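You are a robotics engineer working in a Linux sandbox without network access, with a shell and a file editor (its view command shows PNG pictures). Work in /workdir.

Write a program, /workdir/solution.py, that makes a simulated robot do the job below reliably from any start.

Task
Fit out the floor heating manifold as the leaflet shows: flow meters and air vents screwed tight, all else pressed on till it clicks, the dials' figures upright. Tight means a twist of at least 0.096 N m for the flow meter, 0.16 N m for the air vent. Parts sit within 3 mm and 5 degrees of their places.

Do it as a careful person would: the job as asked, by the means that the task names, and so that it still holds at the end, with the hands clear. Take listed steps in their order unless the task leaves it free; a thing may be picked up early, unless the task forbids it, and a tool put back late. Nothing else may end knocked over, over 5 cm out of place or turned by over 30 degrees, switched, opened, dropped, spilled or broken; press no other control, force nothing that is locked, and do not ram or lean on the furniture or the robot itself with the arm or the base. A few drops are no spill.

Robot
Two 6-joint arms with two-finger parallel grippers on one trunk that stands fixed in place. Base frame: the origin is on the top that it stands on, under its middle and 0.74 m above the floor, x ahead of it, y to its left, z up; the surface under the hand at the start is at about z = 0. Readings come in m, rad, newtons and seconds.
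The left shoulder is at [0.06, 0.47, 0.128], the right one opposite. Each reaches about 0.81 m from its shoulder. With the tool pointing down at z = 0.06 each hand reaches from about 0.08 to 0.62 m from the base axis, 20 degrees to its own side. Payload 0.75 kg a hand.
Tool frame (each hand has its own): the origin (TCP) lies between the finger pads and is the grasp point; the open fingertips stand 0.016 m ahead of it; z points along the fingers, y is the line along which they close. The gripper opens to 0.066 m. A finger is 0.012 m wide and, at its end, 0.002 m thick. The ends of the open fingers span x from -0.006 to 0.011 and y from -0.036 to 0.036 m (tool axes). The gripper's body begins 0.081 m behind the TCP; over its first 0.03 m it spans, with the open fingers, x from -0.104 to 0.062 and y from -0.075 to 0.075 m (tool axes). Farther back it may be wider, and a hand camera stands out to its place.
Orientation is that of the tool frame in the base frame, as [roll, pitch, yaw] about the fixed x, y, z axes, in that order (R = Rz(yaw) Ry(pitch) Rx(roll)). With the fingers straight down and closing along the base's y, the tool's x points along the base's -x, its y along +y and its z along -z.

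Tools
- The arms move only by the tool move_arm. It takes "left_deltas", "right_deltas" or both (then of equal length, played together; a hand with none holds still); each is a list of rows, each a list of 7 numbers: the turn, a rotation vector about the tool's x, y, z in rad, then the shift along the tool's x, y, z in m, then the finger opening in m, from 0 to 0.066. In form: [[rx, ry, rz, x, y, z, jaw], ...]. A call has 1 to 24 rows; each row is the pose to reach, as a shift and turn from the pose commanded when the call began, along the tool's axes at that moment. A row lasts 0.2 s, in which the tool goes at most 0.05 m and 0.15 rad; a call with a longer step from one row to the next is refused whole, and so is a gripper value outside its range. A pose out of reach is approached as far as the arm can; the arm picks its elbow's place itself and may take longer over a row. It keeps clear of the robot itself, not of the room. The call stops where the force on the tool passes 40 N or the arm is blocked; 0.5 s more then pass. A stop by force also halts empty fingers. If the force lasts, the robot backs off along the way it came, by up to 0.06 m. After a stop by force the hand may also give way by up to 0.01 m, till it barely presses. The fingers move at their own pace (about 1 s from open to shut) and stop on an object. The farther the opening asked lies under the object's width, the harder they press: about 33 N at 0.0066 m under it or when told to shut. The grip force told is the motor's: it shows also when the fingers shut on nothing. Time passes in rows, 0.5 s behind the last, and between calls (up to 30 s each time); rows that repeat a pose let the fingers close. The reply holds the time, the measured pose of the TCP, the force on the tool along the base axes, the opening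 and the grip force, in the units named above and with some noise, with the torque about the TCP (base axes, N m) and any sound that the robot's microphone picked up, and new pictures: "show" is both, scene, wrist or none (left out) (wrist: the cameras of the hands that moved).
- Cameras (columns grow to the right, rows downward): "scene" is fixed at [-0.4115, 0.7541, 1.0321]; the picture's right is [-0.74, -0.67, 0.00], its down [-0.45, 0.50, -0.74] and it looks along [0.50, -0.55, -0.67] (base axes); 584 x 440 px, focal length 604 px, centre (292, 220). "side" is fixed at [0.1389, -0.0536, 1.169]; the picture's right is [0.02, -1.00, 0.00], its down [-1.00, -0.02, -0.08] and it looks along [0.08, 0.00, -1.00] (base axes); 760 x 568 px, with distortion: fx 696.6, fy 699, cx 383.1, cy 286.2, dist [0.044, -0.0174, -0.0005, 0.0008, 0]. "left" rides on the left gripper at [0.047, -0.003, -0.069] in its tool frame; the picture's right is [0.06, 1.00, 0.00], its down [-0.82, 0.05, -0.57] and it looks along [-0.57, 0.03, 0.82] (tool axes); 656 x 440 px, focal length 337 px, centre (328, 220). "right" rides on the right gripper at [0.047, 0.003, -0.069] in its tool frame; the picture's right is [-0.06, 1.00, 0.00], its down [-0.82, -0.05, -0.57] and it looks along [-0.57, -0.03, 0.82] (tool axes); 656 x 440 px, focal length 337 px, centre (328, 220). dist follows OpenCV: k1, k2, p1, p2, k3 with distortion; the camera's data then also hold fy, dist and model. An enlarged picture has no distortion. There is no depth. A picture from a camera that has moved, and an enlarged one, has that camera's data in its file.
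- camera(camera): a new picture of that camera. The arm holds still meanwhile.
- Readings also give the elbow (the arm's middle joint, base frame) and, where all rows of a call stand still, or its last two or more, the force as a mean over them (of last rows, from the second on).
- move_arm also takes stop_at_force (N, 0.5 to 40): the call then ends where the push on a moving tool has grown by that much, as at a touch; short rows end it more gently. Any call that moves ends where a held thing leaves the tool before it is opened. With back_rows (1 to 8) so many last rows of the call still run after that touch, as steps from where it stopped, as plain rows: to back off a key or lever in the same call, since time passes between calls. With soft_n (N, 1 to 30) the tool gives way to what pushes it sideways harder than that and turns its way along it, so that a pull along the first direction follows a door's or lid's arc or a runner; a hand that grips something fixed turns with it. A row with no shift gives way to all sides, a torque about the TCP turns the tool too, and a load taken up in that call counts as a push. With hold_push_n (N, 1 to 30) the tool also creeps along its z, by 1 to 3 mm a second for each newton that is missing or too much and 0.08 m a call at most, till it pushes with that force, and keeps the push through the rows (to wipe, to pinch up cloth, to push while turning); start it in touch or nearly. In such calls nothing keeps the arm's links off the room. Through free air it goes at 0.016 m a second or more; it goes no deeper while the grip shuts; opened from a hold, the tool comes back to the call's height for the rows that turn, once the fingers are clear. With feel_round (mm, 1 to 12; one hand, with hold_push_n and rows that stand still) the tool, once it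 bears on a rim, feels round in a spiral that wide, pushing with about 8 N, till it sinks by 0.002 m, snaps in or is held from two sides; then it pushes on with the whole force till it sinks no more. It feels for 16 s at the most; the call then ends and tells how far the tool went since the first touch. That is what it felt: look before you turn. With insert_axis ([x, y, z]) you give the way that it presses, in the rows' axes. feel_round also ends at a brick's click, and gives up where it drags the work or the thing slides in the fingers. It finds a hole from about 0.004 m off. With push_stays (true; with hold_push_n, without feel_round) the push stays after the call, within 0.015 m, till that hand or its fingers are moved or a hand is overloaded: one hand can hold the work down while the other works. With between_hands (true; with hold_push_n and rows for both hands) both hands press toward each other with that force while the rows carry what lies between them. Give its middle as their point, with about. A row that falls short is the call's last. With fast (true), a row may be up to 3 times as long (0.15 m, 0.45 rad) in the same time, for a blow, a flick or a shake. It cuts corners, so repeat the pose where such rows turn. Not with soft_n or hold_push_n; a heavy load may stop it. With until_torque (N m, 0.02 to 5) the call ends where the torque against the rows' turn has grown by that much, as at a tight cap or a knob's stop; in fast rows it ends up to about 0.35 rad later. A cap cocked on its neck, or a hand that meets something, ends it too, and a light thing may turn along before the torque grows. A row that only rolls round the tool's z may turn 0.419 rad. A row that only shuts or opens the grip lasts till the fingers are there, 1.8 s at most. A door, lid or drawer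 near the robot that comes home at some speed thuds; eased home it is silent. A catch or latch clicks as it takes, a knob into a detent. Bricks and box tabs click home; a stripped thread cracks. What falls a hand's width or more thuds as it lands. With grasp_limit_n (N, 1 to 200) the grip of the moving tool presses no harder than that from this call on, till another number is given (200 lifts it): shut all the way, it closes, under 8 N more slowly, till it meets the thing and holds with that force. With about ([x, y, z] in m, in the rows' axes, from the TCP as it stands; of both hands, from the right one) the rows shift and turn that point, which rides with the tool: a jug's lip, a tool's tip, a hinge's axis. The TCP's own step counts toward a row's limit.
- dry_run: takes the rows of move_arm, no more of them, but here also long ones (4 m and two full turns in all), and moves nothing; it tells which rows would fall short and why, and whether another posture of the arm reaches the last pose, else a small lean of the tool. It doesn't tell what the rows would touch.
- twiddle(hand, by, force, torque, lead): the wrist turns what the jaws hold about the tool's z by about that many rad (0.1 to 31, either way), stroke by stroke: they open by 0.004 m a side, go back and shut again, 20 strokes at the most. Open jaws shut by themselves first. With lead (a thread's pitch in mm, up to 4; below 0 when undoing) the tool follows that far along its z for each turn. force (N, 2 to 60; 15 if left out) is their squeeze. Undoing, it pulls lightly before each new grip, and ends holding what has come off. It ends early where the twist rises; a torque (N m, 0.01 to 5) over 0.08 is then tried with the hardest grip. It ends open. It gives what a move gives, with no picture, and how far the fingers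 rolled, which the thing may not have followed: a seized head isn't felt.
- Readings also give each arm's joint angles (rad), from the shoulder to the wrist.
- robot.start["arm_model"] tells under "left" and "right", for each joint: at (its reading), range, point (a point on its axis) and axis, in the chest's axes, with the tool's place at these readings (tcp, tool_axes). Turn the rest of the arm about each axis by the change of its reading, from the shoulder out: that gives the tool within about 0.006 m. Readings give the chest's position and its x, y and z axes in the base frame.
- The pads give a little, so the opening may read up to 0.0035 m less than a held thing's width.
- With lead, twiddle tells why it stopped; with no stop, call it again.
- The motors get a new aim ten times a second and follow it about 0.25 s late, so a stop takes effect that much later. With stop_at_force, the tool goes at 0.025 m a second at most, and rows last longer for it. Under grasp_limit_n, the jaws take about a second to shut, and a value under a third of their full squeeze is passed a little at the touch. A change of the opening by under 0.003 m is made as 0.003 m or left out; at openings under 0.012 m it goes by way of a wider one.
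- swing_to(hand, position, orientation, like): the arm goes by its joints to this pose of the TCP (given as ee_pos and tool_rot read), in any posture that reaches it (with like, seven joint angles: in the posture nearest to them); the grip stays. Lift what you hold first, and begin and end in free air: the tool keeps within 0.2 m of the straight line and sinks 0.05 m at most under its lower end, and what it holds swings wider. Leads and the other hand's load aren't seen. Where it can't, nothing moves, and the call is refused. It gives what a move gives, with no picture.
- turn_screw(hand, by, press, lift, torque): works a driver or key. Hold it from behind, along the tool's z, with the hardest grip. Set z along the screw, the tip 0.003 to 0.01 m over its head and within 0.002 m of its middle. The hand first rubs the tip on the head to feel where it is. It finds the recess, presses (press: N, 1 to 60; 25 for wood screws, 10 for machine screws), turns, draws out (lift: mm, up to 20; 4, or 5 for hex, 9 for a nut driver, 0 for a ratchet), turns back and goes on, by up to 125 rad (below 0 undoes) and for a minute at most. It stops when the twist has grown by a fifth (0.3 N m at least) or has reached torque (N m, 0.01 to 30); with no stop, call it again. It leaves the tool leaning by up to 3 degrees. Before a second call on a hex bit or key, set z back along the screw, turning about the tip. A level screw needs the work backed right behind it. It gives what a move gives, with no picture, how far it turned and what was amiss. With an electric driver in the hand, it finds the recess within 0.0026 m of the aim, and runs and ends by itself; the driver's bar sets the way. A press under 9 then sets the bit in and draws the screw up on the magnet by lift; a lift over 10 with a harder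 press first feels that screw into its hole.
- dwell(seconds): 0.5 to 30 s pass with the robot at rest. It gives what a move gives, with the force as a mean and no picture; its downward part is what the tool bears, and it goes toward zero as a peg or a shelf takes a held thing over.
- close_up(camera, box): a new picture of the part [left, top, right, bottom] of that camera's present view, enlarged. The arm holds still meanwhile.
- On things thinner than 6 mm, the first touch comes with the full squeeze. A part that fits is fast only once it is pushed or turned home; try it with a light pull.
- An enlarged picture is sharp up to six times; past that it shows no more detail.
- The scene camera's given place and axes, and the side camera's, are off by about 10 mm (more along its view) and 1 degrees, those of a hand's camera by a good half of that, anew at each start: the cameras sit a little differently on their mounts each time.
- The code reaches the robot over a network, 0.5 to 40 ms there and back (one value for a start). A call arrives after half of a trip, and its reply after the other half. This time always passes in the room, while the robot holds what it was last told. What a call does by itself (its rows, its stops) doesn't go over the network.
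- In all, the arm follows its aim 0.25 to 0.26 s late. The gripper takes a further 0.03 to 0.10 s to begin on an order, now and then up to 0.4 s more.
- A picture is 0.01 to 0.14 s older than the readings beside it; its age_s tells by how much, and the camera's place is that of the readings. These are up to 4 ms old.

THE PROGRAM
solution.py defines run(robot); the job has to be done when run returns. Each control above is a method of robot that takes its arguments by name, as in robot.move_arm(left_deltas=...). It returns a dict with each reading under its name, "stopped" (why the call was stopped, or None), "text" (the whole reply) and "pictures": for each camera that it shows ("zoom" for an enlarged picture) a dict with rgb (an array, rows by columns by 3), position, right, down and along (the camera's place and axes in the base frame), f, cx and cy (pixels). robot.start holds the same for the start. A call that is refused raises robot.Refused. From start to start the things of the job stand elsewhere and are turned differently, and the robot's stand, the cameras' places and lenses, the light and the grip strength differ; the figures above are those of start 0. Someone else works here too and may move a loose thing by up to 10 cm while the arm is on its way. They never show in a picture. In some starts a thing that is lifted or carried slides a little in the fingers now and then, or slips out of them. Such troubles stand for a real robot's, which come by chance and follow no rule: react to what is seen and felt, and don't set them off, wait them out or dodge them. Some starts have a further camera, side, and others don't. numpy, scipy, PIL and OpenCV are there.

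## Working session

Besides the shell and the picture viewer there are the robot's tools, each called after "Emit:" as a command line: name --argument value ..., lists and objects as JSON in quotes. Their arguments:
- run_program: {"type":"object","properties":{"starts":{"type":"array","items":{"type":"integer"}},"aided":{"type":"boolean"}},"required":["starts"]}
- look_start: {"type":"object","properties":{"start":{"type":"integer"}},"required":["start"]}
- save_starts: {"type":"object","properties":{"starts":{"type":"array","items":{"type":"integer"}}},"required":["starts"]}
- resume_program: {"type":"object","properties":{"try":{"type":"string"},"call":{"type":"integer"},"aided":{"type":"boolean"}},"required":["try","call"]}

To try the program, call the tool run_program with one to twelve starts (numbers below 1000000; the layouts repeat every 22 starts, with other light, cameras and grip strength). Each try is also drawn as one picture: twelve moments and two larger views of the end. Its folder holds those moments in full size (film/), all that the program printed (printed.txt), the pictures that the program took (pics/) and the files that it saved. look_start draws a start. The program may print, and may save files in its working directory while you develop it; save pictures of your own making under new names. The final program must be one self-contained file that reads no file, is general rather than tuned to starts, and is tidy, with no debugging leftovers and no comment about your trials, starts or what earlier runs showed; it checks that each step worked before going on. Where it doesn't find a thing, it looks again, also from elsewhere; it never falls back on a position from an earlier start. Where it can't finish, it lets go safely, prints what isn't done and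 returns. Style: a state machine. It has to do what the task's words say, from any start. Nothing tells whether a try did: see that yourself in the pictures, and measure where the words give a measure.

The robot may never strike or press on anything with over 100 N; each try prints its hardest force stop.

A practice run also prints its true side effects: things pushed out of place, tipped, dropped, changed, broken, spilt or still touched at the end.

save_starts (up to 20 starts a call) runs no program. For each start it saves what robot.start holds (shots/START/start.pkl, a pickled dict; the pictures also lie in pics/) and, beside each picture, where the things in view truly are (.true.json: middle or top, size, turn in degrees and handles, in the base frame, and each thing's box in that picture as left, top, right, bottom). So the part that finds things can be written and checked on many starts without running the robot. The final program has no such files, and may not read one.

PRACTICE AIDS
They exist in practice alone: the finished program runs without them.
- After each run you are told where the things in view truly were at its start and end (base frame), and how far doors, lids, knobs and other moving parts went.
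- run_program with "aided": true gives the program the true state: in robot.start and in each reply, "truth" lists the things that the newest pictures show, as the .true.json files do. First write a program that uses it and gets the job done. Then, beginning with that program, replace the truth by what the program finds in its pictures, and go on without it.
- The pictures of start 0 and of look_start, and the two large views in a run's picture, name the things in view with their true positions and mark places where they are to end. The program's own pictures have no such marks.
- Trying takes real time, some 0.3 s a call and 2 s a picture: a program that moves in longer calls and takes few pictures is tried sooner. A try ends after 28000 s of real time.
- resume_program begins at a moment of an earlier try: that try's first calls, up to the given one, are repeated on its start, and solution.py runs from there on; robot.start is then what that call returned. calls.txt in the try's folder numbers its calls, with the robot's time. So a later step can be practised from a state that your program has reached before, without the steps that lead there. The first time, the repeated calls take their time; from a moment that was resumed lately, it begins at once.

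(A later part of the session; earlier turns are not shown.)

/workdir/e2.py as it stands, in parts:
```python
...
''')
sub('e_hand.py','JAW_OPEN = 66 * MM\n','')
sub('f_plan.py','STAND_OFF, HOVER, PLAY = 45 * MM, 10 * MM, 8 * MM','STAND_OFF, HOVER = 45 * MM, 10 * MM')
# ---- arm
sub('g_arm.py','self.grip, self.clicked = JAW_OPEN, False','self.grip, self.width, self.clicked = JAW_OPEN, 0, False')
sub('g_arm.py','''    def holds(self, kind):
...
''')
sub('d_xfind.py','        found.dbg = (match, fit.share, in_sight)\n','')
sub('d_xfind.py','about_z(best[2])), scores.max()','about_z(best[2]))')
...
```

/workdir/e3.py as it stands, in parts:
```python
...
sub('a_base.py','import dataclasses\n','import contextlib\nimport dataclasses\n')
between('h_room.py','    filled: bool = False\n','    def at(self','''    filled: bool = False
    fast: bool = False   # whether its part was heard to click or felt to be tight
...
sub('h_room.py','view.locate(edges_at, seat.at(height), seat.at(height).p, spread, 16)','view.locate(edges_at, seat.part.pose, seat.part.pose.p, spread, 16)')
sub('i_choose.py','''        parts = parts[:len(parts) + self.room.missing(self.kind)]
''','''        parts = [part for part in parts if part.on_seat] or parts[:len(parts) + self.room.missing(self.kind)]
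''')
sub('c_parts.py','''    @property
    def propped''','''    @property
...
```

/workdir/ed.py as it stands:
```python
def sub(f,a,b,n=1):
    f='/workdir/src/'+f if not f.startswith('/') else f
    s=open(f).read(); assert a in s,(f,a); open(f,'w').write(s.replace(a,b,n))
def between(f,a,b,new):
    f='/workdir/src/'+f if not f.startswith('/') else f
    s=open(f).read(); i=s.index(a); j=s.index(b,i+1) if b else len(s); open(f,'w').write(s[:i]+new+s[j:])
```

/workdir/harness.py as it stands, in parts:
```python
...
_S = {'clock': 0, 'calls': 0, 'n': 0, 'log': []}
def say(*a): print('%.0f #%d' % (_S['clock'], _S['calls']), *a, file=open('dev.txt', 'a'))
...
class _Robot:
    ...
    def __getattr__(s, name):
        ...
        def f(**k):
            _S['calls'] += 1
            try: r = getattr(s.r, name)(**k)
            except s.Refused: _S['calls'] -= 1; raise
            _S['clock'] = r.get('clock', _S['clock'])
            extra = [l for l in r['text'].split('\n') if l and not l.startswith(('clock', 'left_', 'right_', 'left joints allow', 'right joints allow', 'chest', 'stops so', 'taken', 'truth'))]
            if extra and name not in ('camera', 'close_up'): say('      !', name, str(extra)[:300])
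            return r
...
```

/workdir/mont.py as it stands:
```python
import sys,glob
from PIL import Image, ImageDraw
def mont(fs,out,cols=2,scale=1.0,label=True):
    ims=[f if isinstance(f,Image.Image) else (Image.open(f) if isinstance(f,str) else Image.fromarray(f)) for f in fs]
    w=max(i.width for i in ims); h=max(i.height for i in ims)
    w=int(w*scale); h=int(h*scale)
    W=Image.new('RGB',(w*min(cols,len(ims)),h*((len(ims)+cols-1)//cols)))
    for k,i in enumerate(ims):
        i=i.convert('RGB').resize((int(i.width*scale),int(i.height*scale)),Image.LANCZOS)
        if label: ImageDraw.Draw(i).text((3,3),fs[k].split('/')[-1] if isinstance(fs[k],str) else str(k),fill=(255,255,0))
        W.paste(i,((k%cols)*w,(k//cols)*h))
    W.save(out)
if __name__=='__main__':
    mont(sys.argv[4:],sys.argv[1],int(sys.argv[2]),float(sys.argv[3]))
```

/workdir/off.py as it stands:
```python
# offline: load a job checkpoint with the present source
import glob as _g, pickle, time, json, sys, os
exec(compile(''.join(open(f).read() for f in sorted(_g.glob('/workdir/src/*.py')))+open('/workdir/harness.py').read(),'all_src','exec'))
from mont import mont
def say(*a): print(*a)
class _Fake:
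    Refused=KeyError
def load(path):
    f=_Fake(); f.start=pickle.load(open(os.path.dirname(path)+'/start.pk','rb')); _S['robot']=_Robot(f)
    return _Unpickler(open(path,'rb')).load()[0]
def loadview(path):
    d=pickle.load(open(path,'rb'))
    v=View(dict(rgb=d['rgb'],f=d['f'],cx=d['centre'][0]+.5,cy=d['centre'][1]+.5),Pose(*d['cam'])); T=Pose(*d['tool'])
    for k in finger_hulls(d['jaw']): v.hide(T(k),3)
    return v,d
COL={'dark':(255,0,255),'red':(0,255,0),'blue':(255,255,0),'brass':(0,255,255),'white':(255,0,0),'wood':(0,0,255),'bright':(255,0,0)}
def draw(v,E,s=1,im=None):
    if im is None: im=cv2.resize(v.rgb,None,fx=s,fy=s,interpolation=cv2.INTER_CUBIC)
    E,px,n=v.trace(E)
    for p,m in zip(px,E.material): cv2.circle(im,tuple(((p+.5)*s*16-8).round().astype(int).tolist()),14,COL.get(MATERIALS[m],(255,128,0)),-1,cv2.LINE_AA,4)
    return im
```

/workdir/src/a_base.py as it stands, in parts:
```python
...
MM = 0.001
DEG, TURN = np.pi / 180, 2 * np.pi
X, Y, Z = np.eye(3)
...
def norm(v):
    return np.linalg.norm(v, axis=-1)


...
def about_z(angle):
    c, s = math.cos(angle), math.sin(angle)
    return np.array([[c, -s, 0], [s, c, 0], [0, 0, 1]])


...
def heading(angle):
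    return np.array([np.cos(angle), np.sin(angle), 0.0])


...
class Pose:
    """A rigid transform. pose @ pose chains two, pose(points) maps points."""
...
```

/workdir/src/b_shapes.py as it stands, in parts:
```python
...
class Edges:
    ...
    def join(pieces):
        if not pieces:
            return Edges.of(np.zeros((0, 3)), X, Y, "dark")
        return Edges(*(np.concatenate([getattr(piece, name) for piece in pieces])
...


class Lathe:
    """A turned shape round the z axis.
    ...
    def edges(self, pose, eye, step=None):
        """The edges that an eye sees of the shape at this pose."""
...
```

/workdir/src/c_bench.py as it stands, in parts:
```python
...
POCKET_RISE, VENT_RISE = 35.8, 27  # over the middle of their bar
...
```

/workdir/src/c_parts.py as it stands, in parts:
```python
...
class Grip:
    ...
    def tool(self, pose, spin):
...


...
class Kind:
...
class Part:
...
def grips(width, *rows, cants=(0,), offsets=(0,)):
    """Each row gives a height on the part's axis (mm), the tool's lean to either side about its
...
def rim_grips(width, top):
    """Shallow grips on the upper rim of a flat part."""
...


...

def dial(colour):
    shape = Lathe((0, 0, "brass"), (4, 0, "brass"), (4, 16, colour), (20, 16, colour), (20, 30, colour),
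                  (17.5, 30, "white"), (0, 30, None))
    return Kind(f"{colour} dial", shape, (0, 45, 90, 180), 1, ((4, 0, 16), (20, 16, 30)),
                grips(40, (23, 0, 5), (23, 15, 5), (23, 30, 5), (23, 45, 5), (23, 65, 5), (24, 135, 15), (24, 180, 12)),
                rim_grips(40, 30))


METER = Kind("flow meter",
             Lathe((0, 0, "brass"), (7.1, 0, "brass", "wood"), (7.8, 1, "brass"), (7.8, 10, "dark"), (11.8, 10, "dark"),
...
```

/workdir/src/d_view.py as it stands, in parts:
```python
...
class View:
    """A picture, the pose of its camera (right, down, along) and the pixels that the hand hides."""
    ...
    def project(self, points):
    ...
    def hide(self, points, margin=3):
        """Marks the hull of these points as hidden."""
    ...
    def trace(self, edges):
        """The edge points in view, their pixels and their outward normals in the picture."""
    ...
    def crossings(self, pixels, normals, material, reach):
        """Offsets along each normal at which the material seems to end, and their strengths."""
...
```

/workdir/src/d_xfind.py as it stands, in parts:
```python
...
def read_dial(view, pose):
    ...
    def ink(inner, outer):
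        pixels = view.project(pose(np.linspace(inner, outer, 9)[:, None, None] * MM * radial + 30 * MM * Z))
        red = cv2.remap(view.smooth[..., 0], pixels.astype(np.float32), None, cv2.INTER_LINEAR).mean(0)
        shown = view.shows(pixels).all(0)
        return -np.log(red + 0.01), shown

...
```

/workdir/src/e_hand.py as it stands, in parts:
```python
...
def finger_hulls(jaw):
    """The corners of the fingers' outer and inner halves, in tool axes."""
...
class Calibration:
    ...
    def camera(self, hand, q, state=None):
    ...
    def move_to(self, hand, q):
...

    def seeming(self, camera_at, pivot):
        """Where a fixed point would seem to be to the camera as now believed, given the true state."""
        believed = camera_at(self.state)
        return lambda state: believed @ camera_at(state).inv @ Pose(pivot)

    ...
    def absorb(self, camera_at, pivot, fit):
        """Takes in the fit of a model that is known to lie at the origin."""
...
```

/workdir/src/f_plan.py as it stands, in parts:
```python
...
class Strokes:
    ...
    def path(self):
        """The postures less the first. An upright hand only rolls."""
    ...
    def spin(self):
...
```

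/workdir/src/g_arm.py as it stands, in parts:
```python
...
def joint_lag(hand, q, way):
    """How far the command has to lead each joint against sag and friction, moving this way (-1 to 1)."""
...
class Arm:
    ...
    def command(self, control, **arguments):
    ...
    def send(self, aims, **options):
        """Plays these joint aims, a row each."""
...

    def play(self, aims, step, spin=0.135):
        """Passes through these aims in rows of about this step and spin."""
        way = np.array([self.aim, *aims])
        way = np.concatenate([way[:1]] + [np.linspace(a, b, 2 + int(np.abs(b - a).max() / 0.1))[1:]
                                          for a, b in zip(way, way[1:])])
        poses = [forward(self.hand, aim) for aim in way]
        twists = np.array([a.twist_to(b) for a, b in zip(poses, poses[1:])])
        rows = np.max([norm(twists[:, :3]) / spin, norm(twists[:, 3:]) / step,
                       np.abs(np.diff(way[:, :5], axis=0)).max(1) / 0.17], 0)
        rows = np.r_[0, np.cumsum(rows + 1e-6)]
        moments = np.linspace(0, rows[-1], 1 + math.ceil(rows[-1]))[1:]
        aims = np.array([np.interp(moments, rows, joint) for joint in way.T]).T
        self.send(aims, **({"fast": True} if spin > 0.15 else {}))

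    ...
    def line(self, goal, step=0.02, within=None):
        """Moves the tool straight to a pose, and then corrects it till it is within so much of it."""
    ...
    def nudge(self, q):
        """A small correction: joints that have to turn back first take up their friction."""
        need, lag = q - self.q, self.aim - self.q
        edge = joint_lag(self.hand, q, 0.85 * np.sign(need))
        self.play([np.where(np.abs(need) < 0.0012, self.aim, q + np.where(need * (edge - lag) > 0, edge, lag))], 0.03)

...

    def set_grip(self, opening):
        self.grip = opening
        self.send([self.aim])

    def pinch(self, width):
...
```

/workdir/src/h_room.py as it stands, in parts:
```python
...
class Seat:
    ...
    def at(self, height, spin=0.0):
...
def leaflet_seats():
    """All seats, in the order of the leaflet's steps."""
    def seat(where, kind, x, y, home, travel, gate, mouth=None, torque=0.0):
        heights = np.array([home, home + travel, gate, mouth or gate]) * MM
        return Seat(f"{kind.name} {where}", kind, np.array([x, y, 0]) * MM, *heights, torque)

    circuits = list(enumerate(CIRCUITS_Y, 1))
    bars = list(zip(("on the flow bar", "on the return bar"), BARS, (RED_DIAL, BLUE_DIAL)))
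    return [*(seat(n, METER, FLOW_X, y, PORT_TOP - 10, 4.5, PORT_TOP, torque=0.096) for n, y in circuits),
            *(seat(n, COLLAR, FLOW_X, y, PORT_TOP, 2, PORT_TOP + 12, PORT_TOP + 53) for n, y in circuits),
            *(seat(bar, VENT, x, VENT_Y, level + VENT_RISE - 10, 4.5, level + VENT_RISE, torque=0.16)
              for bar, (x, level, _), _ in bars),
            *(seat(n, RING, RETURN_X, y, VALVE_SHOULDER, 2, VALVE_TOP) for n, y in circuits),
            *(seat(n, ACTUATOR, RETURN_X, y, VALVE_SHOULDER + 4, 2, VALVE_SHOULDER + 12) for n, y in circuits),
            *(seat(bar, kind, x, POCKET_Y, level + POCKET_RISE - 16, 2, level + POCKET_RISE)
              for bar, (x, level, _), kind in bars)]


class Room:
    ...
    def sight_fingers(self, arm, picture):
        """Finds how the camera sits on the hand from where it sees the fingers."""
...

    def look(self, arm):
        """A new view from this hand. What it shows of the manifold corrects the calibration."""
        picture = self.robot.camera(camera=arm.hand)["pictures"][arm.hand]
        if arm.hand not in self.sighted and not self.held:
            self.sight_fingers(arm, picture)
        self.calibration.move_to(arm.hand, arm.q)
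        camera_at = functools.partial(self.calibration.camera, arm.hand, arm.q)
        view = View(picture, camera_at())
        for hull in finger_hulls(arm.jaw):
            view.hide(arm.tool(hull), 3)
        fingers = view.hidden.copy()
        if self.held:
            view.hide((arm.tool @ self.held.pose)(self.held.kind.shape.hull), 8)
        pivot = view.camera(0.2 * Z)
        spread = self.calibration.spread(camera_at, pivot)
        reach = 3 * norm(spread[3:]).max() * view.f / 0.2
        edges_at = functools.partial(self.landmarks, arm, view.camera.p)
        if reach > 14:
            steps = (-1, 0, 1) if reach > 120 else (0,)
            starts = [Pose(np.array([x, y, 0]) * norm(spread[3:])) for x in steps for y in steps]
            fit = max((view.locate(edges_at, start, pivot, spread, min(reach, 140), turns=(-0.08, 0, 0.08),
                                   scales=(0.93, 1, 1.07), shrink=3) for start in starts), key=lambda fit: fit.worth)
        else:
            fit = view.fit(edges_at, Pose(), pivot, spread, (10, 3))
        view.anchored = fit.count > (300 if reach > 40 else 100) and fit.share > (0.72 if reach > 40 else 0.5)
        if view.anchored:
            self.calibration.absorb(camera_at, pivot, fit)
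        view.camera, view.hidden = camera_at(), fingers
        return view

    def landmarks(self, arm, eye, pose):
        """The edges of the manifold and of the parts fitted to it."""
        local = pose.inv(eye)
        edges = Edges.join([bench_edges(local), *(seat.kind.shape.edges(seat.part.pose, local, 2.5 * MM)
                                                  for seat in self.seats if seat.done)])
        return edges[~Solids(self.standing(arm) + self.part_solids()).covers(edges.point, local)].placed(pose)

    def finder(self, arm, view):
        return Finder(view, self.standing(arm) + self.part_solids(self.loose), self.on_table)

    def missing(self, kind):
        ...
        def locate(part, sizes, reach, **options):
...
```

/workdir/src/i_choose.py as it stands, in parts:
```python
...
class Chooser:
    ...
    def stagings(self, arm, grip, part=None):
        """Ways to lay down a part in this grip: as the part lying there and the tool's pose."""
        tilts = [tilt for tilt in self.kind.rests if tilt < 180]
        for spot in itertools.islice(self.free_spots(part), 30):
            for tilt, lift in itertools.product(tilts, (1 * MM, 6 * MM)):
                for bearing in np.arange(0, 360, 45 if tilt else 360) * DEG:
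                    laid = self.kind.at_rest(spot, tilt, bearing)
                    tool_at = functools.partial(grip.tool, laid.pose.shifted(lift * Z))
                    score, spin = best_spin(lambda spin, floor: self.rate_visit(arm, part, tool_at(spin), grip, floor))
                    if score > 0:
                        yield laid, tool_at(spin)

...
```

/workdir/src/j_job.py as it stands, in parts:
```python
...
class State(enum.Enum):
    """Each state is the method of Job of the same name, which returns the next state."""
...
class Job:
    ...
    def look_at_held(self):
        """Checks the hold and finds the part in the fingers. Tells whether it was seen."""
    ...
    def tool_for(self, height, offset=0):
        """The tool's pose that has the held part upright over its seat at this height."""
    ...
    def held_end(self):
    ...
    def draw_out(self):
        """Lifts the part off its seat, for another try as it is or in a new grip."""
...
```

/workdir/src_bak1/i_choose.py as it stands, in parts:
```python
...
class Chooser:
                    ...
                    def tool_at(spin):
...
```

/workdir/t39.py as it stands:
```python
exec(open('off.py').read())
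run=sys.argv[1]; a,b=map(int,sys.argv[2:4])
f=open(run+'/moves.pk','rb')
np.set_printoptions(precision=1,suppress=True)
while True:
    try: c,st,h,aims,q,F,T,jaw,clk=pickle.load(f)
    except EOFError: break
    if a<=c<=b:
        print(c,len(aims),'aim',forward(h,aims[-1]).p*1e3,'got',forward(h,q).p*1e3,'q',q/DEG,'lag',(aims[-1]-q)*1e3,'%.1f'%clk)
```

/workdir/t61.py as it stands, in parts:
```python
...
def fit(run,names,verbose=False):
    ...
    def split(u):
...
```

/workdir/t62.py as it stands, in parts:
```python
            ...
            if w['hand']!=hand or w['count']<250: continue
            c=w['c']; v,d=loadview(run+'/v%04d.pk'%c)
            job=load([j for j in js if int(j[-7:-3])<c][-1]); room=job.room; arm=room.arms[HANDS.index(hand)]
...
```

```bash
cd /workdir && grep -l "feel_round" runs/*/solution.py | tr '\n' ' '; echo; for r in $(grep -l "feel_round" runs/*/solution.py | head -40); do d=$(dirname $r); grep -h -i "felt\|feel\|spiral" $d/printed.txt $d/dev.txt 2>/dev/null | cut -c1-230 | head -4; done | head -50; ls; cat runs/028_start*/dev.txt runs/027_start*/dev.txt | grep "sink off\|INSERT" | cut -c1-110 | awk '{$1="";$2="";print}' | head -150
```

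```text
__pycache__
a1.txt
a2.txt
ba0.py
cal.pkl
cal2.pkl
cam.py
colours.pkl
dev.py
e1.py
e2.py
e3.py
ed.py
g.json
geo0.py
h_fric.py
h_gap.py
h_lash.py
h_order.py
h_survey.py
h_x.py
harness.py
kin.py
leaflets.pkl
lg.sh
lib.py
mk.py
mont.py
mounts.pkl
o1.txt
o2.txt
off.py
pics
plot.py
rows11.pk
rows2.pk
runs
shots
solution.py
src
src_bak1
src_bak2
start0
t1.py
t10.py
t11.py
t12.py
t13.py
t14.py
t15.py
t16.py
t17.py
t18.py
t19.py
t2.py
t20.py
t21.py
t22.py
t23.py
t24.py
t25.py
t26.py
t27.py
t28.py
t29.py
t3.py
t30.py
t31.py
t32.py
t33.py
t34.py
t35.py
t36.py
t37.py
t38.py
t39.py
t4.py
t40.py
t41.py
t42.py
t43.py
t44.py
t45.py
t46.py
t47.py
t48.py
t49.py
t5.py
t50.py
t51.py
t52.py
t53.py
t54.py
t55.py
t56.py
t57.py
t58.py
t59.py
t6.py
t60.py
t61.py
t62.py
t63.py
t64.py
t65.py
t7.py
t8.py
t9.py
truth1.pkl
v
views.pkl
worlds.py
x.py
zooms.pkl
  INSERT air vent on the flow bar
  sink off [ 4.7 -1.7] rim +0.0 depth -0.4 at [ 5.3 -3.9] F [ 2.5 -1.7 6.7]
  sink off [0. 0.] rim +0.4 depth 0.2 at [ 2. -0.8] F [ 3.4 -3.6 2.4]
  sink off [0.4 1.2] rim +0.4 depth 5.7 at [-1.1 -1.5] F [ 5.7 -10.5 5.3]
  INSERT red dial on the flow bar
  sink off [ 0. -0.] rim +0.0 depth 2.9 at [-0.3 -0.4] F [-3.4 5. 5.5]
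  sink off [ 0.3 -1.3] rim +0.0 depth 2.9 at [-0.1 -0.5] F [-2.9 3. 8.2]
  sink off [-0.3 1.3] rim +0.0 depth 9.3 at [-0.3 -0.2] F [-3.1 3.5 4.5]
  INSERT blue dial on the return bar
  sink off [0. 0.] rim +0.0 depth 0.9 at [ 1.6 -0.6] F [4. 8. 3.4]
  sink off [-1.2 0.4] rim +0.0 depth 2.2 at [ 1.4 -0.4] F [2.9 2.6 8.6]
  sink off [ 1.2 -0.4] rim +0.0 depth 0.6 at [ 1.6 -0.7] F [3.4 9.2 3.3]
  sink off [-0.2 1.3] rim +0.0 depth 5.5 at [ 1.7 -0.6] F [-0.9 -1.6 7.5]
  INSERT flow meter 2
  sink off [ 3.2 -3.8] rim +0.0 depth -0.6 at [ 3.8 -3.9] F [1.5 0.3 7.6]
  sink off [0. 0.] rim +0.6 depth 4.5 at [ 0.9 -0.4] F [0.6 0.4 7.3]
  INSERT red dial on the flow bar
  sink off [-0. 0.] rim +0.0 depth 6.7 at [0.7 0.4] F [-1.4 -0.7 6.7]
  INSERT blue dial on the return bar
  sink off [-0. 0.] rim +0.0 depth 3.9 at [0.7 0.2] F [ 0.2 -0.5 7.6]
  INSERT red dial on the flow bar
  sink off [-0. 0.] rim +0.0 depth 0.6 at [ 0.8 -0.1] F [ 7.2 -10.9 2.4]
  sink off [-1.3 -0. ] rim +0.0 depth 9.1 at [ 0.6 -0.4] F [ 4.4 -6.7 11. ]
  INSERT blue dial on the return bar
  sink off [0. 0.] rim +0.0 depth 2.7 at [-0.6 -1.7] F [-0.1 -0.9 5.6]
  sink off [0.4 1.2] rim +0.0 depth -5.4 at [ 1.9 -0.2] F [ 0.6 1.9 13.8]
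  sink off [-0.4 -1.2] rim +0.0 depth 1.5 at [-0.3 -1.6] F [-1.4 2.1 9. ]
  sink off [1.3 0.2] rim +0.0 depth 0.6 at [-0.5 -1.5] F [ 1. -0.5 5.7]
  sink off [-1.3 -0.2] rim +0.0 depth 1.8 at [-0.4 -1.3] F [ 0.1 -1.6 8.8]
  sink off [ 0.9 -1. ] rim +0.0 depth 5.5 at [-0.3 -1.7] F [-1.6 1.2 7.2]
  INSERT flow meter 2
  sink off [-1.7 -4.7] rim +0.0 depth -0.2 at [-0.8 -5.5] F [-0.1 -0.9 5.4]
  sink off [ 0. -0.] rim +0.2 depth 4.4 at [ 0.6 -0.3] F [-1.8 4.5 6. ]
  INSERT flow meter 2
  sink off [2.5 4.3] rim +0.0 depth -0.0 at [2.2 3.4] F [ 0.1 -0.8 4.6]
  sink off [0. 0.] rim +0.0 depth 4.5 at [-0.3 -0.4] F [-6.9 7.7 10.8]
  INSERT air vent on the flow bar
  sink off [-3.8 -3.2] rim +0.0 depth -0.6 at [-3.9 -3.7] F [-1.3 -0.4 9.6]
  sink off [ 0. -0.] rim +0.6 depth 0.1 at [ 0. -0.8] F [-1.5 -1.8 5.9]
  sink off [ 0.8 -1. ] rim +0.6 depth 0.3 at [ 1.3 -0.6] F [-1. -0.9 6.7]
  sink off [-0.8 1. ] rim +0.6 depth 5.7 at [-0. 1.4] F [ 3.9 -0.1 8.7]
  INSERT air vent on the flow bar
  sink off [ 4.7 -1.7] rim +0.0 depth 0.1 at [ 5.7 -2.2] F [1.2 0.4 4.3]
  sink off [0. 0.] rim -0.1 depth -0.0 at [ 1.4 -0.5] F [ 2.9 -1.3 6.1]
  sink off [0.4 1.2] rim -0.1 depth 0.0 at [0.1 1.1] F [-1.5 3.2 4.6]
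  sink off [-0.4 -1.2] rim -0.1 depth 0.1 at [ 0.7 -0.8] F [2.6 0.5 7.2]
  sink off [1.3 0.2] rim -0.1 depth 0.1 at [ 2.1 -0.8] F [1. 0.1 5.1]
  sink off [-1.3 -0.2] rim -0.1 depth 5.7 at [-3.5 -1.5] F [0.5 0.4 5.5]
  INSERT flow meter 2
  sink off [ 3.9 -3.2] rim +0.0 depth 4.8 at [ 4.9 -3.4] F [1.2 1. 2.1]
  sink off [0. 0.] rim -4.8 depth 1.6 at [1.1 1.3] F [-2.4 -1.8 8.5]
  sink off [0.8 1. ] rim -4.8 depth 4.5 at [0.4 0.5] F [ -7.9 -12. 12.1]
  INSERT red dial on the flow bar
  sink off [0. 0.] rim +0.0 depth 2.4 at [ 1.8 -0.3] F [ 5.2 -5.5 7.4]
  sink off [-1.3 0.2] rim +0.0 depth 2.7 at [ 1.7 -0.2] F [ 2.9 -5.1 6.9]
  sink off [ 1.3 -0.2] rim +0.0 depth 9.4 at [ 1.6 -0.3] F [-0.9 -1.1 12.9]
  INSERT blue dial on the return bar
  sink off [0. 0.] rim +0.0 depth 8.2 at [ 0.1 -1.2] F [ 0.2 -0.4 5.6]
  INSERT air vent on the flow bar
  sink off [3.2 3.8] rim +0.0 depth -0.6 at [4. 3.6] F [-0.9 -1.8 8.7]
  sink off [0. 0.] rim +0.6 depth 5.9 at [1.4 0.2] F [ 0.1 -2.1 7.4]
  INSERT flow meter 2
  sink off [-4.3 -2.5] rim +0.0 depth -1.5 at [-4.4 -1.9] F [-1.8 -2.4 7.1]
  sink off [ 0. -0.] rim +1.5 depth 4.6 at [-1.3 2.3] F [3.8 3.2 6.4]cat: 'runs/027_start*/dev.txt': No such file or directory
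```

```bash
cd /workdir && sed -n '/#37/,/#44/p' runs/028_start10/dev.txt | cut -c1-220; ls runs/028_start10/o00{3,4}*; python3 mont.py v/a.png 2 1 runs/028_start10/o0037* runs/028_start10/o0039* runs/028_start10/o0041* runs/028_start10/o0044*; python3 t39.py runs/028_start10 36 42 | cut -c1-200
```

```text
55 #37     look l free
55 #37     scan missing [0, 1, 0, 2, 3, 0, 0] interest 562 + ['red dial [-260.  124.   15.] tilt 0 d0.9'] - ['red dial [-187.  394.   15.] tilt 0 d0.9']
55 #37 PLAN 
55 #37   pick ('left', 'red dial [-260.  124.   15.] tilt 0 d0.9', 'lean 15 w40 ', 'spin 320', 'score 5.6')
55 #37 APPROACH 
59 #39     look l free
59 #39     scan missing [0, 1, 0, 2, 3, 0, 0] interest 560 + [] - []
59 #39     dial 129.8
59 #39 PLAN 
59 #39   pick ('left', 'red dial [-257.  126.   15.] tilt 0 d0.9', 'lean -15 w40 ', 'spin 0', 'score 4.0')
59 #39 APPROACH 
65 #41     look l free
65 #41     scan missing [0, 1, 0, 2, 3, 0, 0] interest 835 + ['red dial [-191.  153.   15.] tilt 180 d1.1'] - ['red dial [-257.  126.   15.] tilt 0 d0.9']
65 #41 PLAN 
65 #41   pick ('right', 'red dial [-191.  153.   15.] tilt 180 d1.1', 'lean 135 w40 relay', 'spin 250', 'score -1.2')
65 #41 APPROACH 
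75 #44     look r free
runs/028_start10/o0031_held.jpg
runs/028_start10/o0037_scan.jpg
runs/028_start10/o0039_scan.jpg
runs/028_start10/o0041_scan.jpg
runs/028_start10/o0044_scan.jpg
36 3 aim [110.1  -0.3  87.8] got [108.1   4.7  68.9] q [-79.4  20.   95.3 -13.5  54.8  60.5] lag [  2.5 -31.6 -13.6  -0.1   3.4  -3.5] 54.7
38 14 aim [111.9 -12.9  69. ] got [113.3 -11.6  67. ] q [-81.   36.7  66.9  -6.5  86.5 -43.4] lag [ -3.   -7.6   5.   -0.3 -10.3   5.8] 59.4
40 20 aim [110.  -10.   70.2] got [111.1  -8.7  66.4] q [-81.9  37.2  66.1  -4.9  88.1 145.6] lag [-4.2 -9.1  1.4  4.1 -5.3  4.3] 65.3
42 18 aim [311.7 471.1 316.9] got [315.6 470.2 312.7] q [ -0.2 -17.2  91.7   0.3 106.    0.2] lag [  5.2 -17.2   0.5  -2.    3.4  -7.5] 71.6
```

View /workdir/v/a.png

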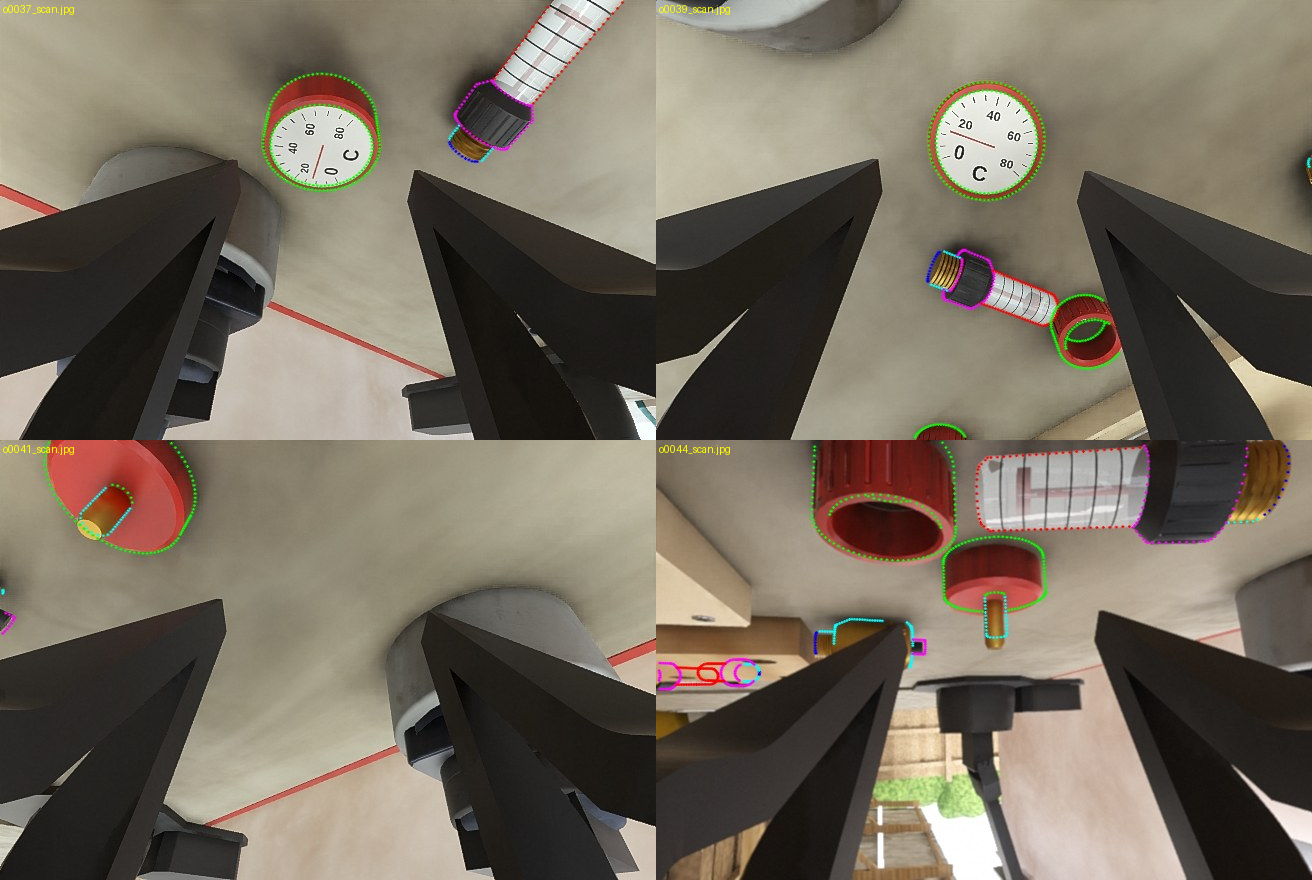

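```bash
cd /workdir && cat > t66.py <<'EOF'
exec(open('off.py').read())
ims=[]
for run,c in (('runs/028_start10',41),('runs/028_start10',52),('runs/028_start10',55),('runs/028_start10',61),('runs/028_start10',64),('runs/028_start10',72),('runs/028_start10',81),('runs/028_start10',84)):
    v,d=loadview(run+'/v%04d.pk'%c)
    nxt=[j for j in sorted(_g.glob(run+'/j*.pk')) if int(j[-7:-3])>=c][0]; room=pickle.load if 0 else load(nxt).room
    P=Pose(*d['tool'])@room.held.pose if d['held'] else next(p.pose for p in room.loose if p.kind is RED_DIAL)
    best=[]
    for L in (16,18,20,21,22,23,24,26):
        b=16-L; sh=Lathe((0,b,"brass"),(3,b,"brass"),(4,b+1,"brass"),(4,16,'red'),(20,16,'red'),(20,30,'red'),(17.5,30,"white"),(0,30,None))
        f=v.fit(lambda p:sh.edges(p,v.camera.p,.7*MM),P,P(23*MM*Z),np.diag([.1]*3+[5*MM]*3),(8,5,3)); best.append((f.share,L,f.pose,sh))
    print(c,' '.join('%d:%.2f'%(b[1],b[0]) for b in best)); b=max(best,key=lambda b:b[0])
    im=draw(v,b[3].edges(b[2],v.camera.p),3); u,w=(v.project(b[2](12*MM*Z))*3).astype(int); im=np.pad(im,((300,300),(300,300),(0,0)))[w+50:w+550,u+50:u+550]; ims.append(im)
mont(ims,'v/a.png',4,.75)
EOF
python3 t66.py
```

```text
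41 16:0.86 18:0.91 20:0.88 21:0.88 22:0.86 23:0.83 24:0.78 26:0.78
52 16:0.66 18:0.66 20:0.66 21:0.71 22:0.65 23:0.63 24:0.64 26:0.63Traceback (most recent call last):
  File "/workdir/t66.py", line 6, in <module>
    P=Pose(*d['tool'])@room.held.pose if d['held'] else next(p.pose for p in room.loose if p.kind is RED_DIAL)
                       ^^^^^^^^^^^^^^
AttributeError: 'NoneType' object has no attribute 'pose'
```

View /workdir/v/a.png

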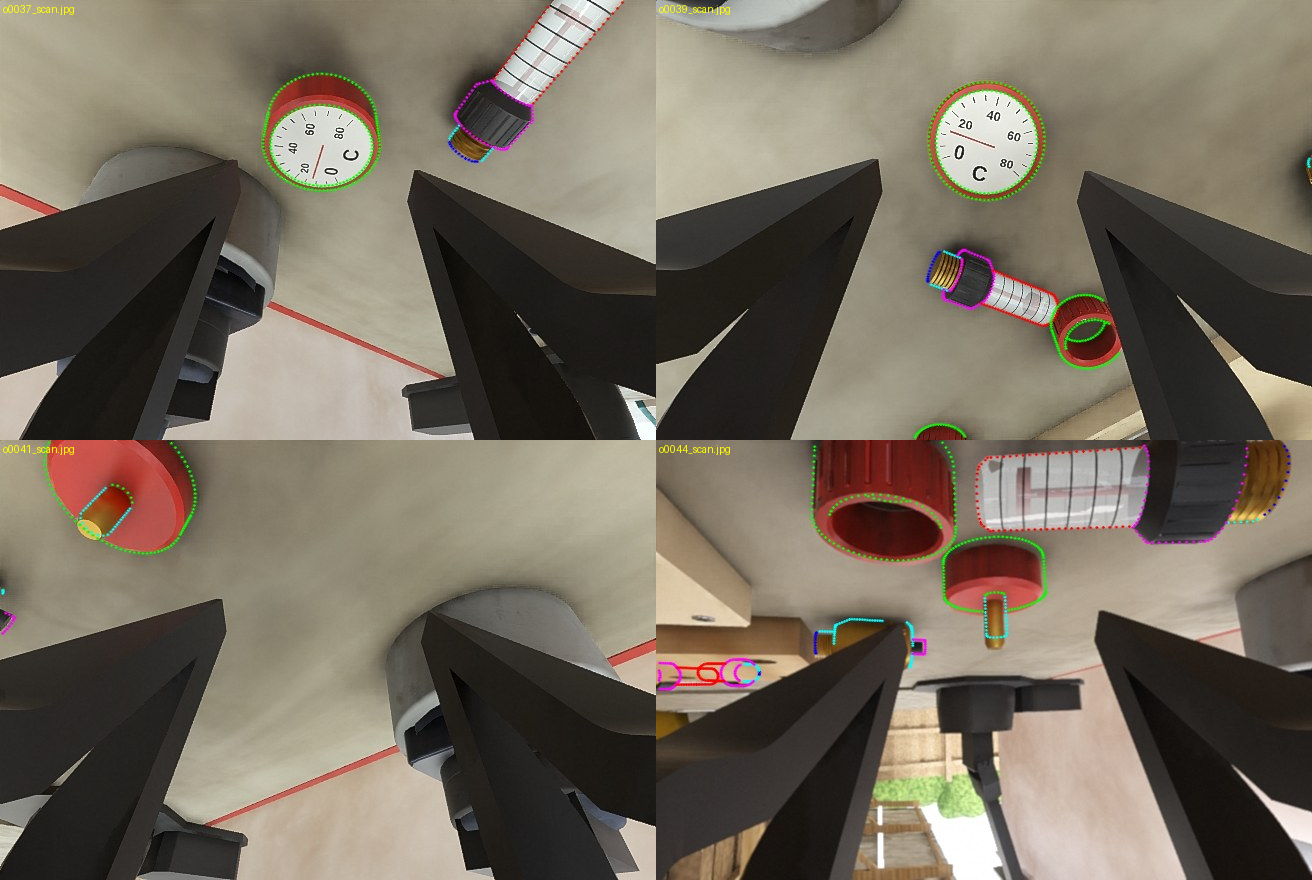

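```bash
cd /workdir && cat > t66.py <<'EOF'
exec(open('off.py').read())
ims=[]
def dial_shape(L,r,H,R=20,ch=1):
    b=16-L; t=16+H
    return Lathe((0,b,"brass"),(r-.6,b,"brass"),(r,b+1,"brass"),(r,16,'red'),(R-ch,16,'red'),(R,16+ch,'red'),(R,t,'red'),(17.5,t,"white"),(0,t,None))
for run,c in (('runs/028_start10',41),('runs/028_start10',44),('runs/028_start10',47),('runs/028_start10',52),('runs/028_start10',55),('runs/028_start10',61),('runs/028_start10',64),('runs/028_start10',81)):
    if not os.path.exists(run+'/v%04d.pk'%c): c=[int(f[-7:-3]) for f in sorted(_g.glob(run+'/v*.pk')) if int(f[-7:-3])>c-2][0]
    v,d=loadview(run+'/v%04d.pk'%c)
    nxt=[j for j in sorted(_g.glob(run+'/j*.pk')) if int(j[-7:-3])>=c][0]; room=load(nxt).room
    P=Pose(*d['tool'])@Pose(*d['held'][1:]) if d['held'] else next((p.pose for p in room.loose if p.kind is RED_DIAL),None)
    if P is None: continue
    best=[]
    for L in (16,18,19,20,21,22,24):
      for r in (3,3.5,4):
       for H in (12,13,14,15):
        sh=dial_shape(L,r,H)
        f=v.fit(lambda p:sh.edges(p,v.camera.p,.7*MM),P,P(23*MM*Z),np.diag([.1]*3+[5*MM]*3),(8,5,3)); best.append((round(f.share,2),(L,r,H),f.pose,sh))
    best.sort(key=lambda b:-b[0]); print(c,[b[:2] for b in best[:5]]); b=best[0]
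    im=draw(v,b[3].edges(b[2],v.camera.p,3*MM),3); u,w=(v.project(b[2](12*MM*Z))*3).astype(int); im=np.pad(im,((300,300),(300,300),(0,0)))[w+50:w+550,u+50:u+550]; ims.append(im)
mont(ims,'v/a.png',4,.75)
EOF
python3 t66.py
```

```text
41 [(0.92, (16, 4, 15)), (0.91, (18, 4, 14)), (0.91, (18, 4, 15)), (0.9, (19, 4, 13)), (0.9, (19, 4, 14))]
44 [(0.95, (21, 3.5, 12)), (0.93, (20, 3.5, 12)), (0.93, (20, 3.5, 13)), (0.92, (20, 3.5, 14)), (0.92, (20, 4, 12))]
52 [(0.75, (20, 3.5, 13)), (0.73, (20, 3.5, 14)), (0.73, (20, 3.5, 15)), (0.72, (20, 3.5, 12)), (0.72, (21, 4, 15))]
55 [(0.93, (20, 3.5, 13)), (0.92, (19, 3.5, 14)), (0.92, (20, 3.5, 12)), (0.91, (19, 4, 15)), (0.9, (20, 4, 14))]
61 [(0.9, (19, 4, 14)), (0.9, (19, 4, 15)), (0.9, (20, 3.5, 14)), (0.9, (20, 3.5, 15)), (0.89, (19, 3.5, 15))]
64 [(0.73, (19, 3.5, 15)), (0.72, (19, 4, 15)), (0.68, (21, 3.5, 15)), (0.67, (18, 4, 15)), (0.67, (21, 4, 15))]
81 [(0.9, (19, 3.5, 15)), (0.89, (20, 3.5, 15)), (0.86, (18, 3.5, 15)), (0.86, (20, 4, 15)), (0.84, (21, 3.5, 15))]
```

View /workdir/v/a.png

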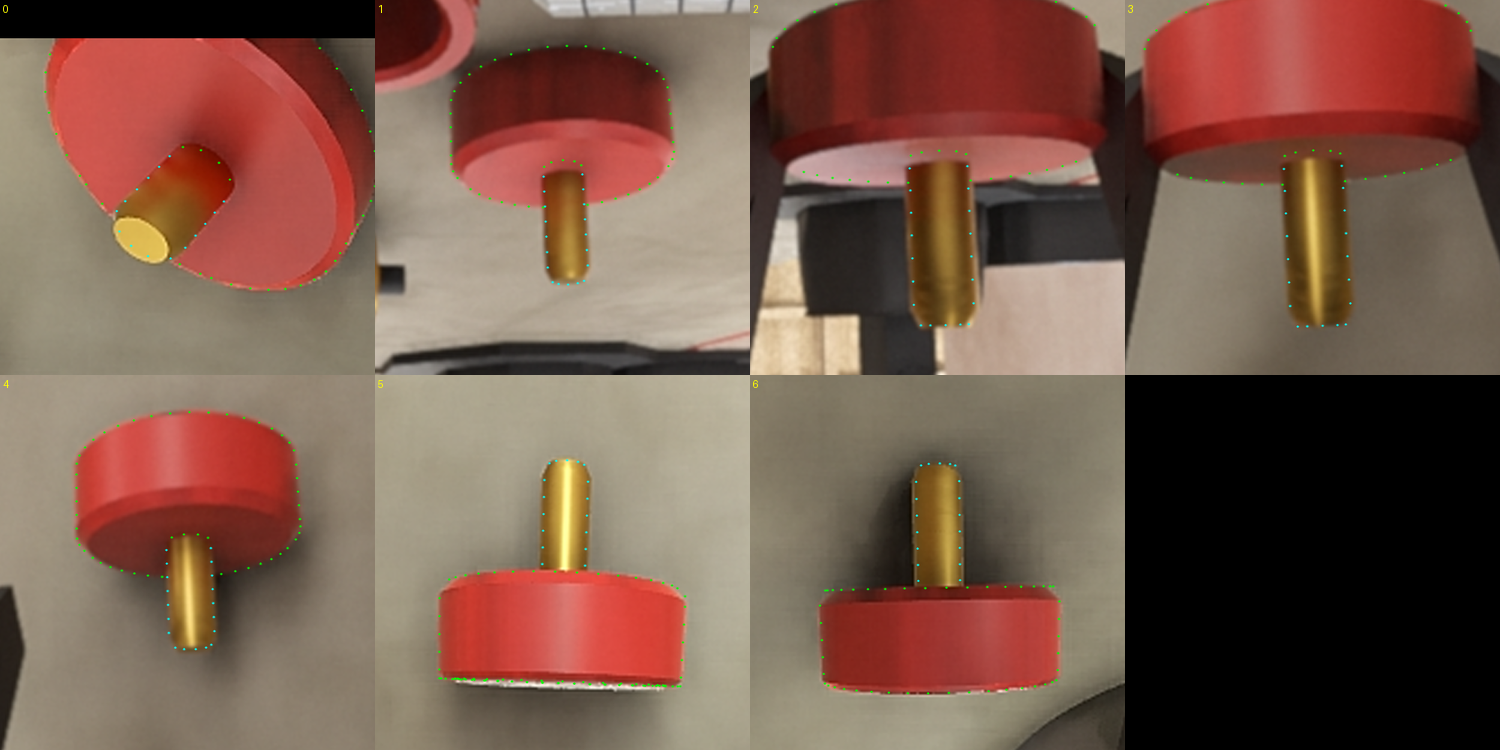

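```bash
cd /workdir && cat > t67.py <<'EOF'
exec(open('off.py').read())
from scipy.optimize import least_squares
def shape(L,r,H,cr,cz,Rw,tr,tz,R=20):
    t=30; u=t-H; b=u-L
    return Lathe((0,b,"brass"),(r-tr,b,"brass"),(r,b+tz,"brass"),(r,u,'red'),(R-cr,u,'red'),(R,u+cz,'red'),(R,t,'red'),(Rw,t,"white"),(0,t,None))
D=[]
for run,c in [('runs/028_start10',c) for c in (41,44,52,55,61,64,72,75,81,84,91,93,29,111,131)]+[('runs/028_start2',c) for c in (33,51,191)]:
    v,d=loadview(run+'/v%04d.pk'%c)
    if d['held'] and 'blue' in d['held'][0]: continue
    nxt=[j for j in sorted(_g.glob(run+'/j*.pk')) if int(j[-7:-3])>=c][0]; room=load(nxt).room
    P=Pose(*d['tool'])@Pose(*d['held'][1:]) if d['held'] else next((p.pose for p in room.loose if p.kind is RED_DIAL),None)
    if P is not None: D.append([v,P])
x=np.array([18,3.8,16,2,2,17.5,1,1.5])
def score(x,upd=False):
    sh=shape(*x); tot=0
    for d in D:
        v,P=d; f=v.fit(lambda p:sh.edges(p,v.camera.p,.8*MM),P,P(23*MM*Z),np.diag([.1]*3+[5*MM]*3),(8,5,3) if upd else (3,))
        if upd: d[1]=f.pose
        E,px,n=v.trace(sh.edges(f.pose,v.camera.p,.8*MM)); off,st=v.crossings(px,n,E.material,3)
        tot+=(np.minimum(2*st,1)*np.exp(-.5*(off/.7)**2)).max(1).mean()
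    return tot/len(D)
best=score(x,True)
for step in (.8,.4,.4,.2):
    best=score(x,True)
    for k in range(len(x)):
        for sg in (1,-1):
            while True:
                y=x.copy(); y[k]+=sg*step*(.4 if k in(1,6) else 1)
                if k==2: y[0]-=sg*step
                s=score(y) if y.min()>.1 else 0
                if s>best: best,x=s,y
                else: break
    print(step,'%.3f'%best,x.round(2).tolist(),flush=True)
EOF
python3 t67.py
```

```text
0.8 0.613 [19.6, 3.8, 15.2, 2.0, 2.0, 17.5, 1.0, 1.5]
0.4 0.621 [19.2, 3.96, 15.6, 2.0, 2.0, 17.5, 1.0, 2.3]
0.4 0.649 [19.6, 3.96, 15.2, 1.6, 1.6, 17.9, 1.16, 2.3]
0.2 0.648 [19.6, 3.96, 15.2, 1.8, 1.4, 17.9, 1.0, 2.3]
```

```bash
cd /workdir && python3 - <<'EOF'
exec(open('ed.py').read())
between('c_parts.py','def dial(colour)','METER = Kind','''def dial(colour):
    shape = Lathe((0, 0, "brass"), (3, 0, "brass"), (4, 2.3, "brass"), (4, 19.7, colour), (18.3, 19.7, colour),
                  (20, 21.3, colour), (20, 35, colour), (17.9, 35, "white"), (0, 35, None))
    return Kind(f"{colour} dial", shape, (0, 52, 90, 180), 1, ((4, 0, 20), (20, 20, 35)),
                grips(40, (28, 0, 6), (28, 15, 6), (28, 30, 6), (28, 45, 6), (28, 65, 6), (28, 135, 15), (28, 180, 12)),
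                rim_grips(40, 35))


''')
sub('d_xfind.py','radial + 30 * MM * Z))','radial + RED_DIAL.shape.top * Z))')
sub('h_room.py','level + POCKET_RISE - 16, 2,','level + POCKET_RISE - 19.5, 2,')
sub('i_choose.py','''                    if score > 0:
                        yield laid, tool_at(spin)''','''                    if score > 0:
                        yield Part(self.kind, laid.pose @ Pose(R=about_z(spin)), read=read), tool_at(spin)''')
sub('i_choose.py','''        tilts = [tilt for tilt in self.kind.rests if tilt < 180]
''','''        tilts, read = [tilt for tilt in self.kind.rests if tilt < 180], (part or self.room.held).read
''')
between('h_room.py','    def look(self','    def landmarks(','''    def look(self, arm):
        """A new view from this hand. What it shows of the manifold corrects the calibration."""
        arm.settle()
        picture = self.robot.camera(camera=arm.hand)["pictures"][arm.hand]
        if arm.hand not in self.sighted and not self.held:
            self.sight_fingers(arm, picture)
        self.calibration.move_to(arm.hand, arm.q)
        view = View(picture, self.calibration.camera(arm.hand, arm.q))
        for hull in finger_hulls(arm.jaw):
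            view.hide(arm.tool(hull), 3)
        fingers = view.hidden.copy()
        if self.held:
            view.hide((arm.tool @ self.held.pose)(self.held.kind.shape.hull), 8)
        self.anchor(arm, view)
        view.camera, view.hidden = self.calibration.camera(arm.hand, arm.q), fingers
        return view

    def anchor(self, arm, view):
        """Finds the manifold in a view: where the calibration expects it, or else farther off."""
        camera_at = functools.partial(self.calibration.camera, arm.hand, arm.q)
        edges_at, pivot = functools.partial(self.landmarks, arm, view.camera.p), view.camera(0.2 * Z)
        covariance = self.calibration.covariance
        for _ in range(2):
            spread = self.calibration.spread(camera_at, pivot)
            reach = 3 * norm(spread[3:]).max() * view.f / 0.2
            if reach > 14:
                steps = (-1, 0, 1) if reach > 120 else (0,)
                starts = [Pose(np.array([x, y, 0]) * norm(spread[3:])) for x in steps for y in steps]
                fit = max((view.locate(edges_at, start, pivot, spread, min(reach, 140), turns=(-0.08, 0, 0.08),
                                       scales=(0.93, 1, 1.07), shrink=3) for start in starts), key=lambda fit: fit.worth)
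            else:
                fit = view.fit(edges_at, Pose(), pivot, spread, (10, 3))
            view.anchored = fit.count > (300 if reach > 60 else 100) and fit.share > (0.72 if reach > 20 else 0.58)
            if view.anchored:
                return self.calibration.absorb(camera_at, pivot, fit)
            if fit.count < 100:
                break
            self.calibration.loosen(arm.hand)
        self.calibration.covariance = covariance

''')
sub('e_hand.py','''    def seeming(self''','''    def loosen(self, hand):
        """Allows for a hand being farther off than the earlier views suggest."""
        extra = np.zeros(len(self.state))
        extra[self.slot[hand][0]], extra[self.slot[hand][2]] = 0.25 * DEG, 8 * self.NEARBY
        self.covariance = self.covariance + np.diag(extra ** 2)

    def seeming(self''')
sub('g_arm.py','''    def set_grip(self, opening):
        self.grip = opening
        self.send([self.aim])
''','''    def settle(self):
        self.send([self.aim])

    def set_grip(self, opening):
        self.grip = opening
        self.settle()
''')
sub('g_arm.py','''    def play(self, aims, step, spin=0.135):
        """Passes through these aims in rows of about this step and spin."""''','''    def play(self, aims, step, spin=0.135):
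        """Passes through these aims in rows of about this step and spin, and gives the arm a row to catch up."""''')
sub('g_arm.py','''moments = np.linspace(0, rows[-1], 1 + math.ceil(rows[-1]))[1:]''','''moments = np.r_[np.linspace(0, rows[-1], 1 + math.ceil(rows[-1]))[1:], rows[-1]]''')
sub('g_arm.py','''edge, lag))], 0.03)''','''edge, lag))], 2.5 * MM)''')
EOF
cat > h_feel.py <<'EOF'
_rng=np.random.default_rng(int(_os.getcwd().split('start')[-1]))
def _insert(s):
    seat,arm=s.seat,s.arm; seat.tries+=1
    if seat.mouth > seat.gate:
        arm.line(s.tool_for(seat.mouth + 3 * MM), within=1.2 * MM)
        arm.line(s.tool_for(seat.gate + 8 * MM), step=12 * MM)
    arm.line(s.tool_for(seat.gate + 4 * MM), within=1 * MM)
    if not s.look_at_held(): return s.draw_out()
    off=heading(_rng.uniform(0,7))*2*MM
    arm.line(s.tool_for(seat.gate+2.5*MM,off),within=.5*MM)
    say('      hover',(s.held_end-seat.at(seat.gate).p)*1e3,'meant',off*1e3)
    t=_S['clock']
    arm.command(arm.robot.move_arm,**{arm.hand+'_deltas':[[0]*7]*2},hold_push_n=8 if seat.torque else 12,feel_round=4,insert_axis=(-Z@arm.tool.R).tolist())
    say('      felt',(s.held_end-seat.at(seat.gate).p)*1e3,'home %.1f'%((seat.home-seat.gate)*1e3),'F',arm.force,'%.0f s'%(_S['clock']-t),arm.clicked)
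    arm.aim,arm.in_step=arm.q+joint_lag(arm.hand,arm.q,0),False
    s.look_at_held()
    if s.held_end[2]<seat.gate-3.3*MM or arm.clicked: return State.RELEASE if seat.torque else State.PRESS
    return s.draw_out()
Job.insert=_insert
def _HOOK(job,state,nxt):
    room=job.room
    if state is State.LOCATE:
        room.seats=[room.seats[k] for k in (1,5,8,11,15,18)]
    if job.mishaps>6 or _S['clock']>600 or job.searches>8: return State.END
    return nxt
EOF
sed -i "s/str(extra)\[:300\]/str(extra)[:420]/" harness.py; python3 mk.py h_feel.py
```

```text
(no output)
```

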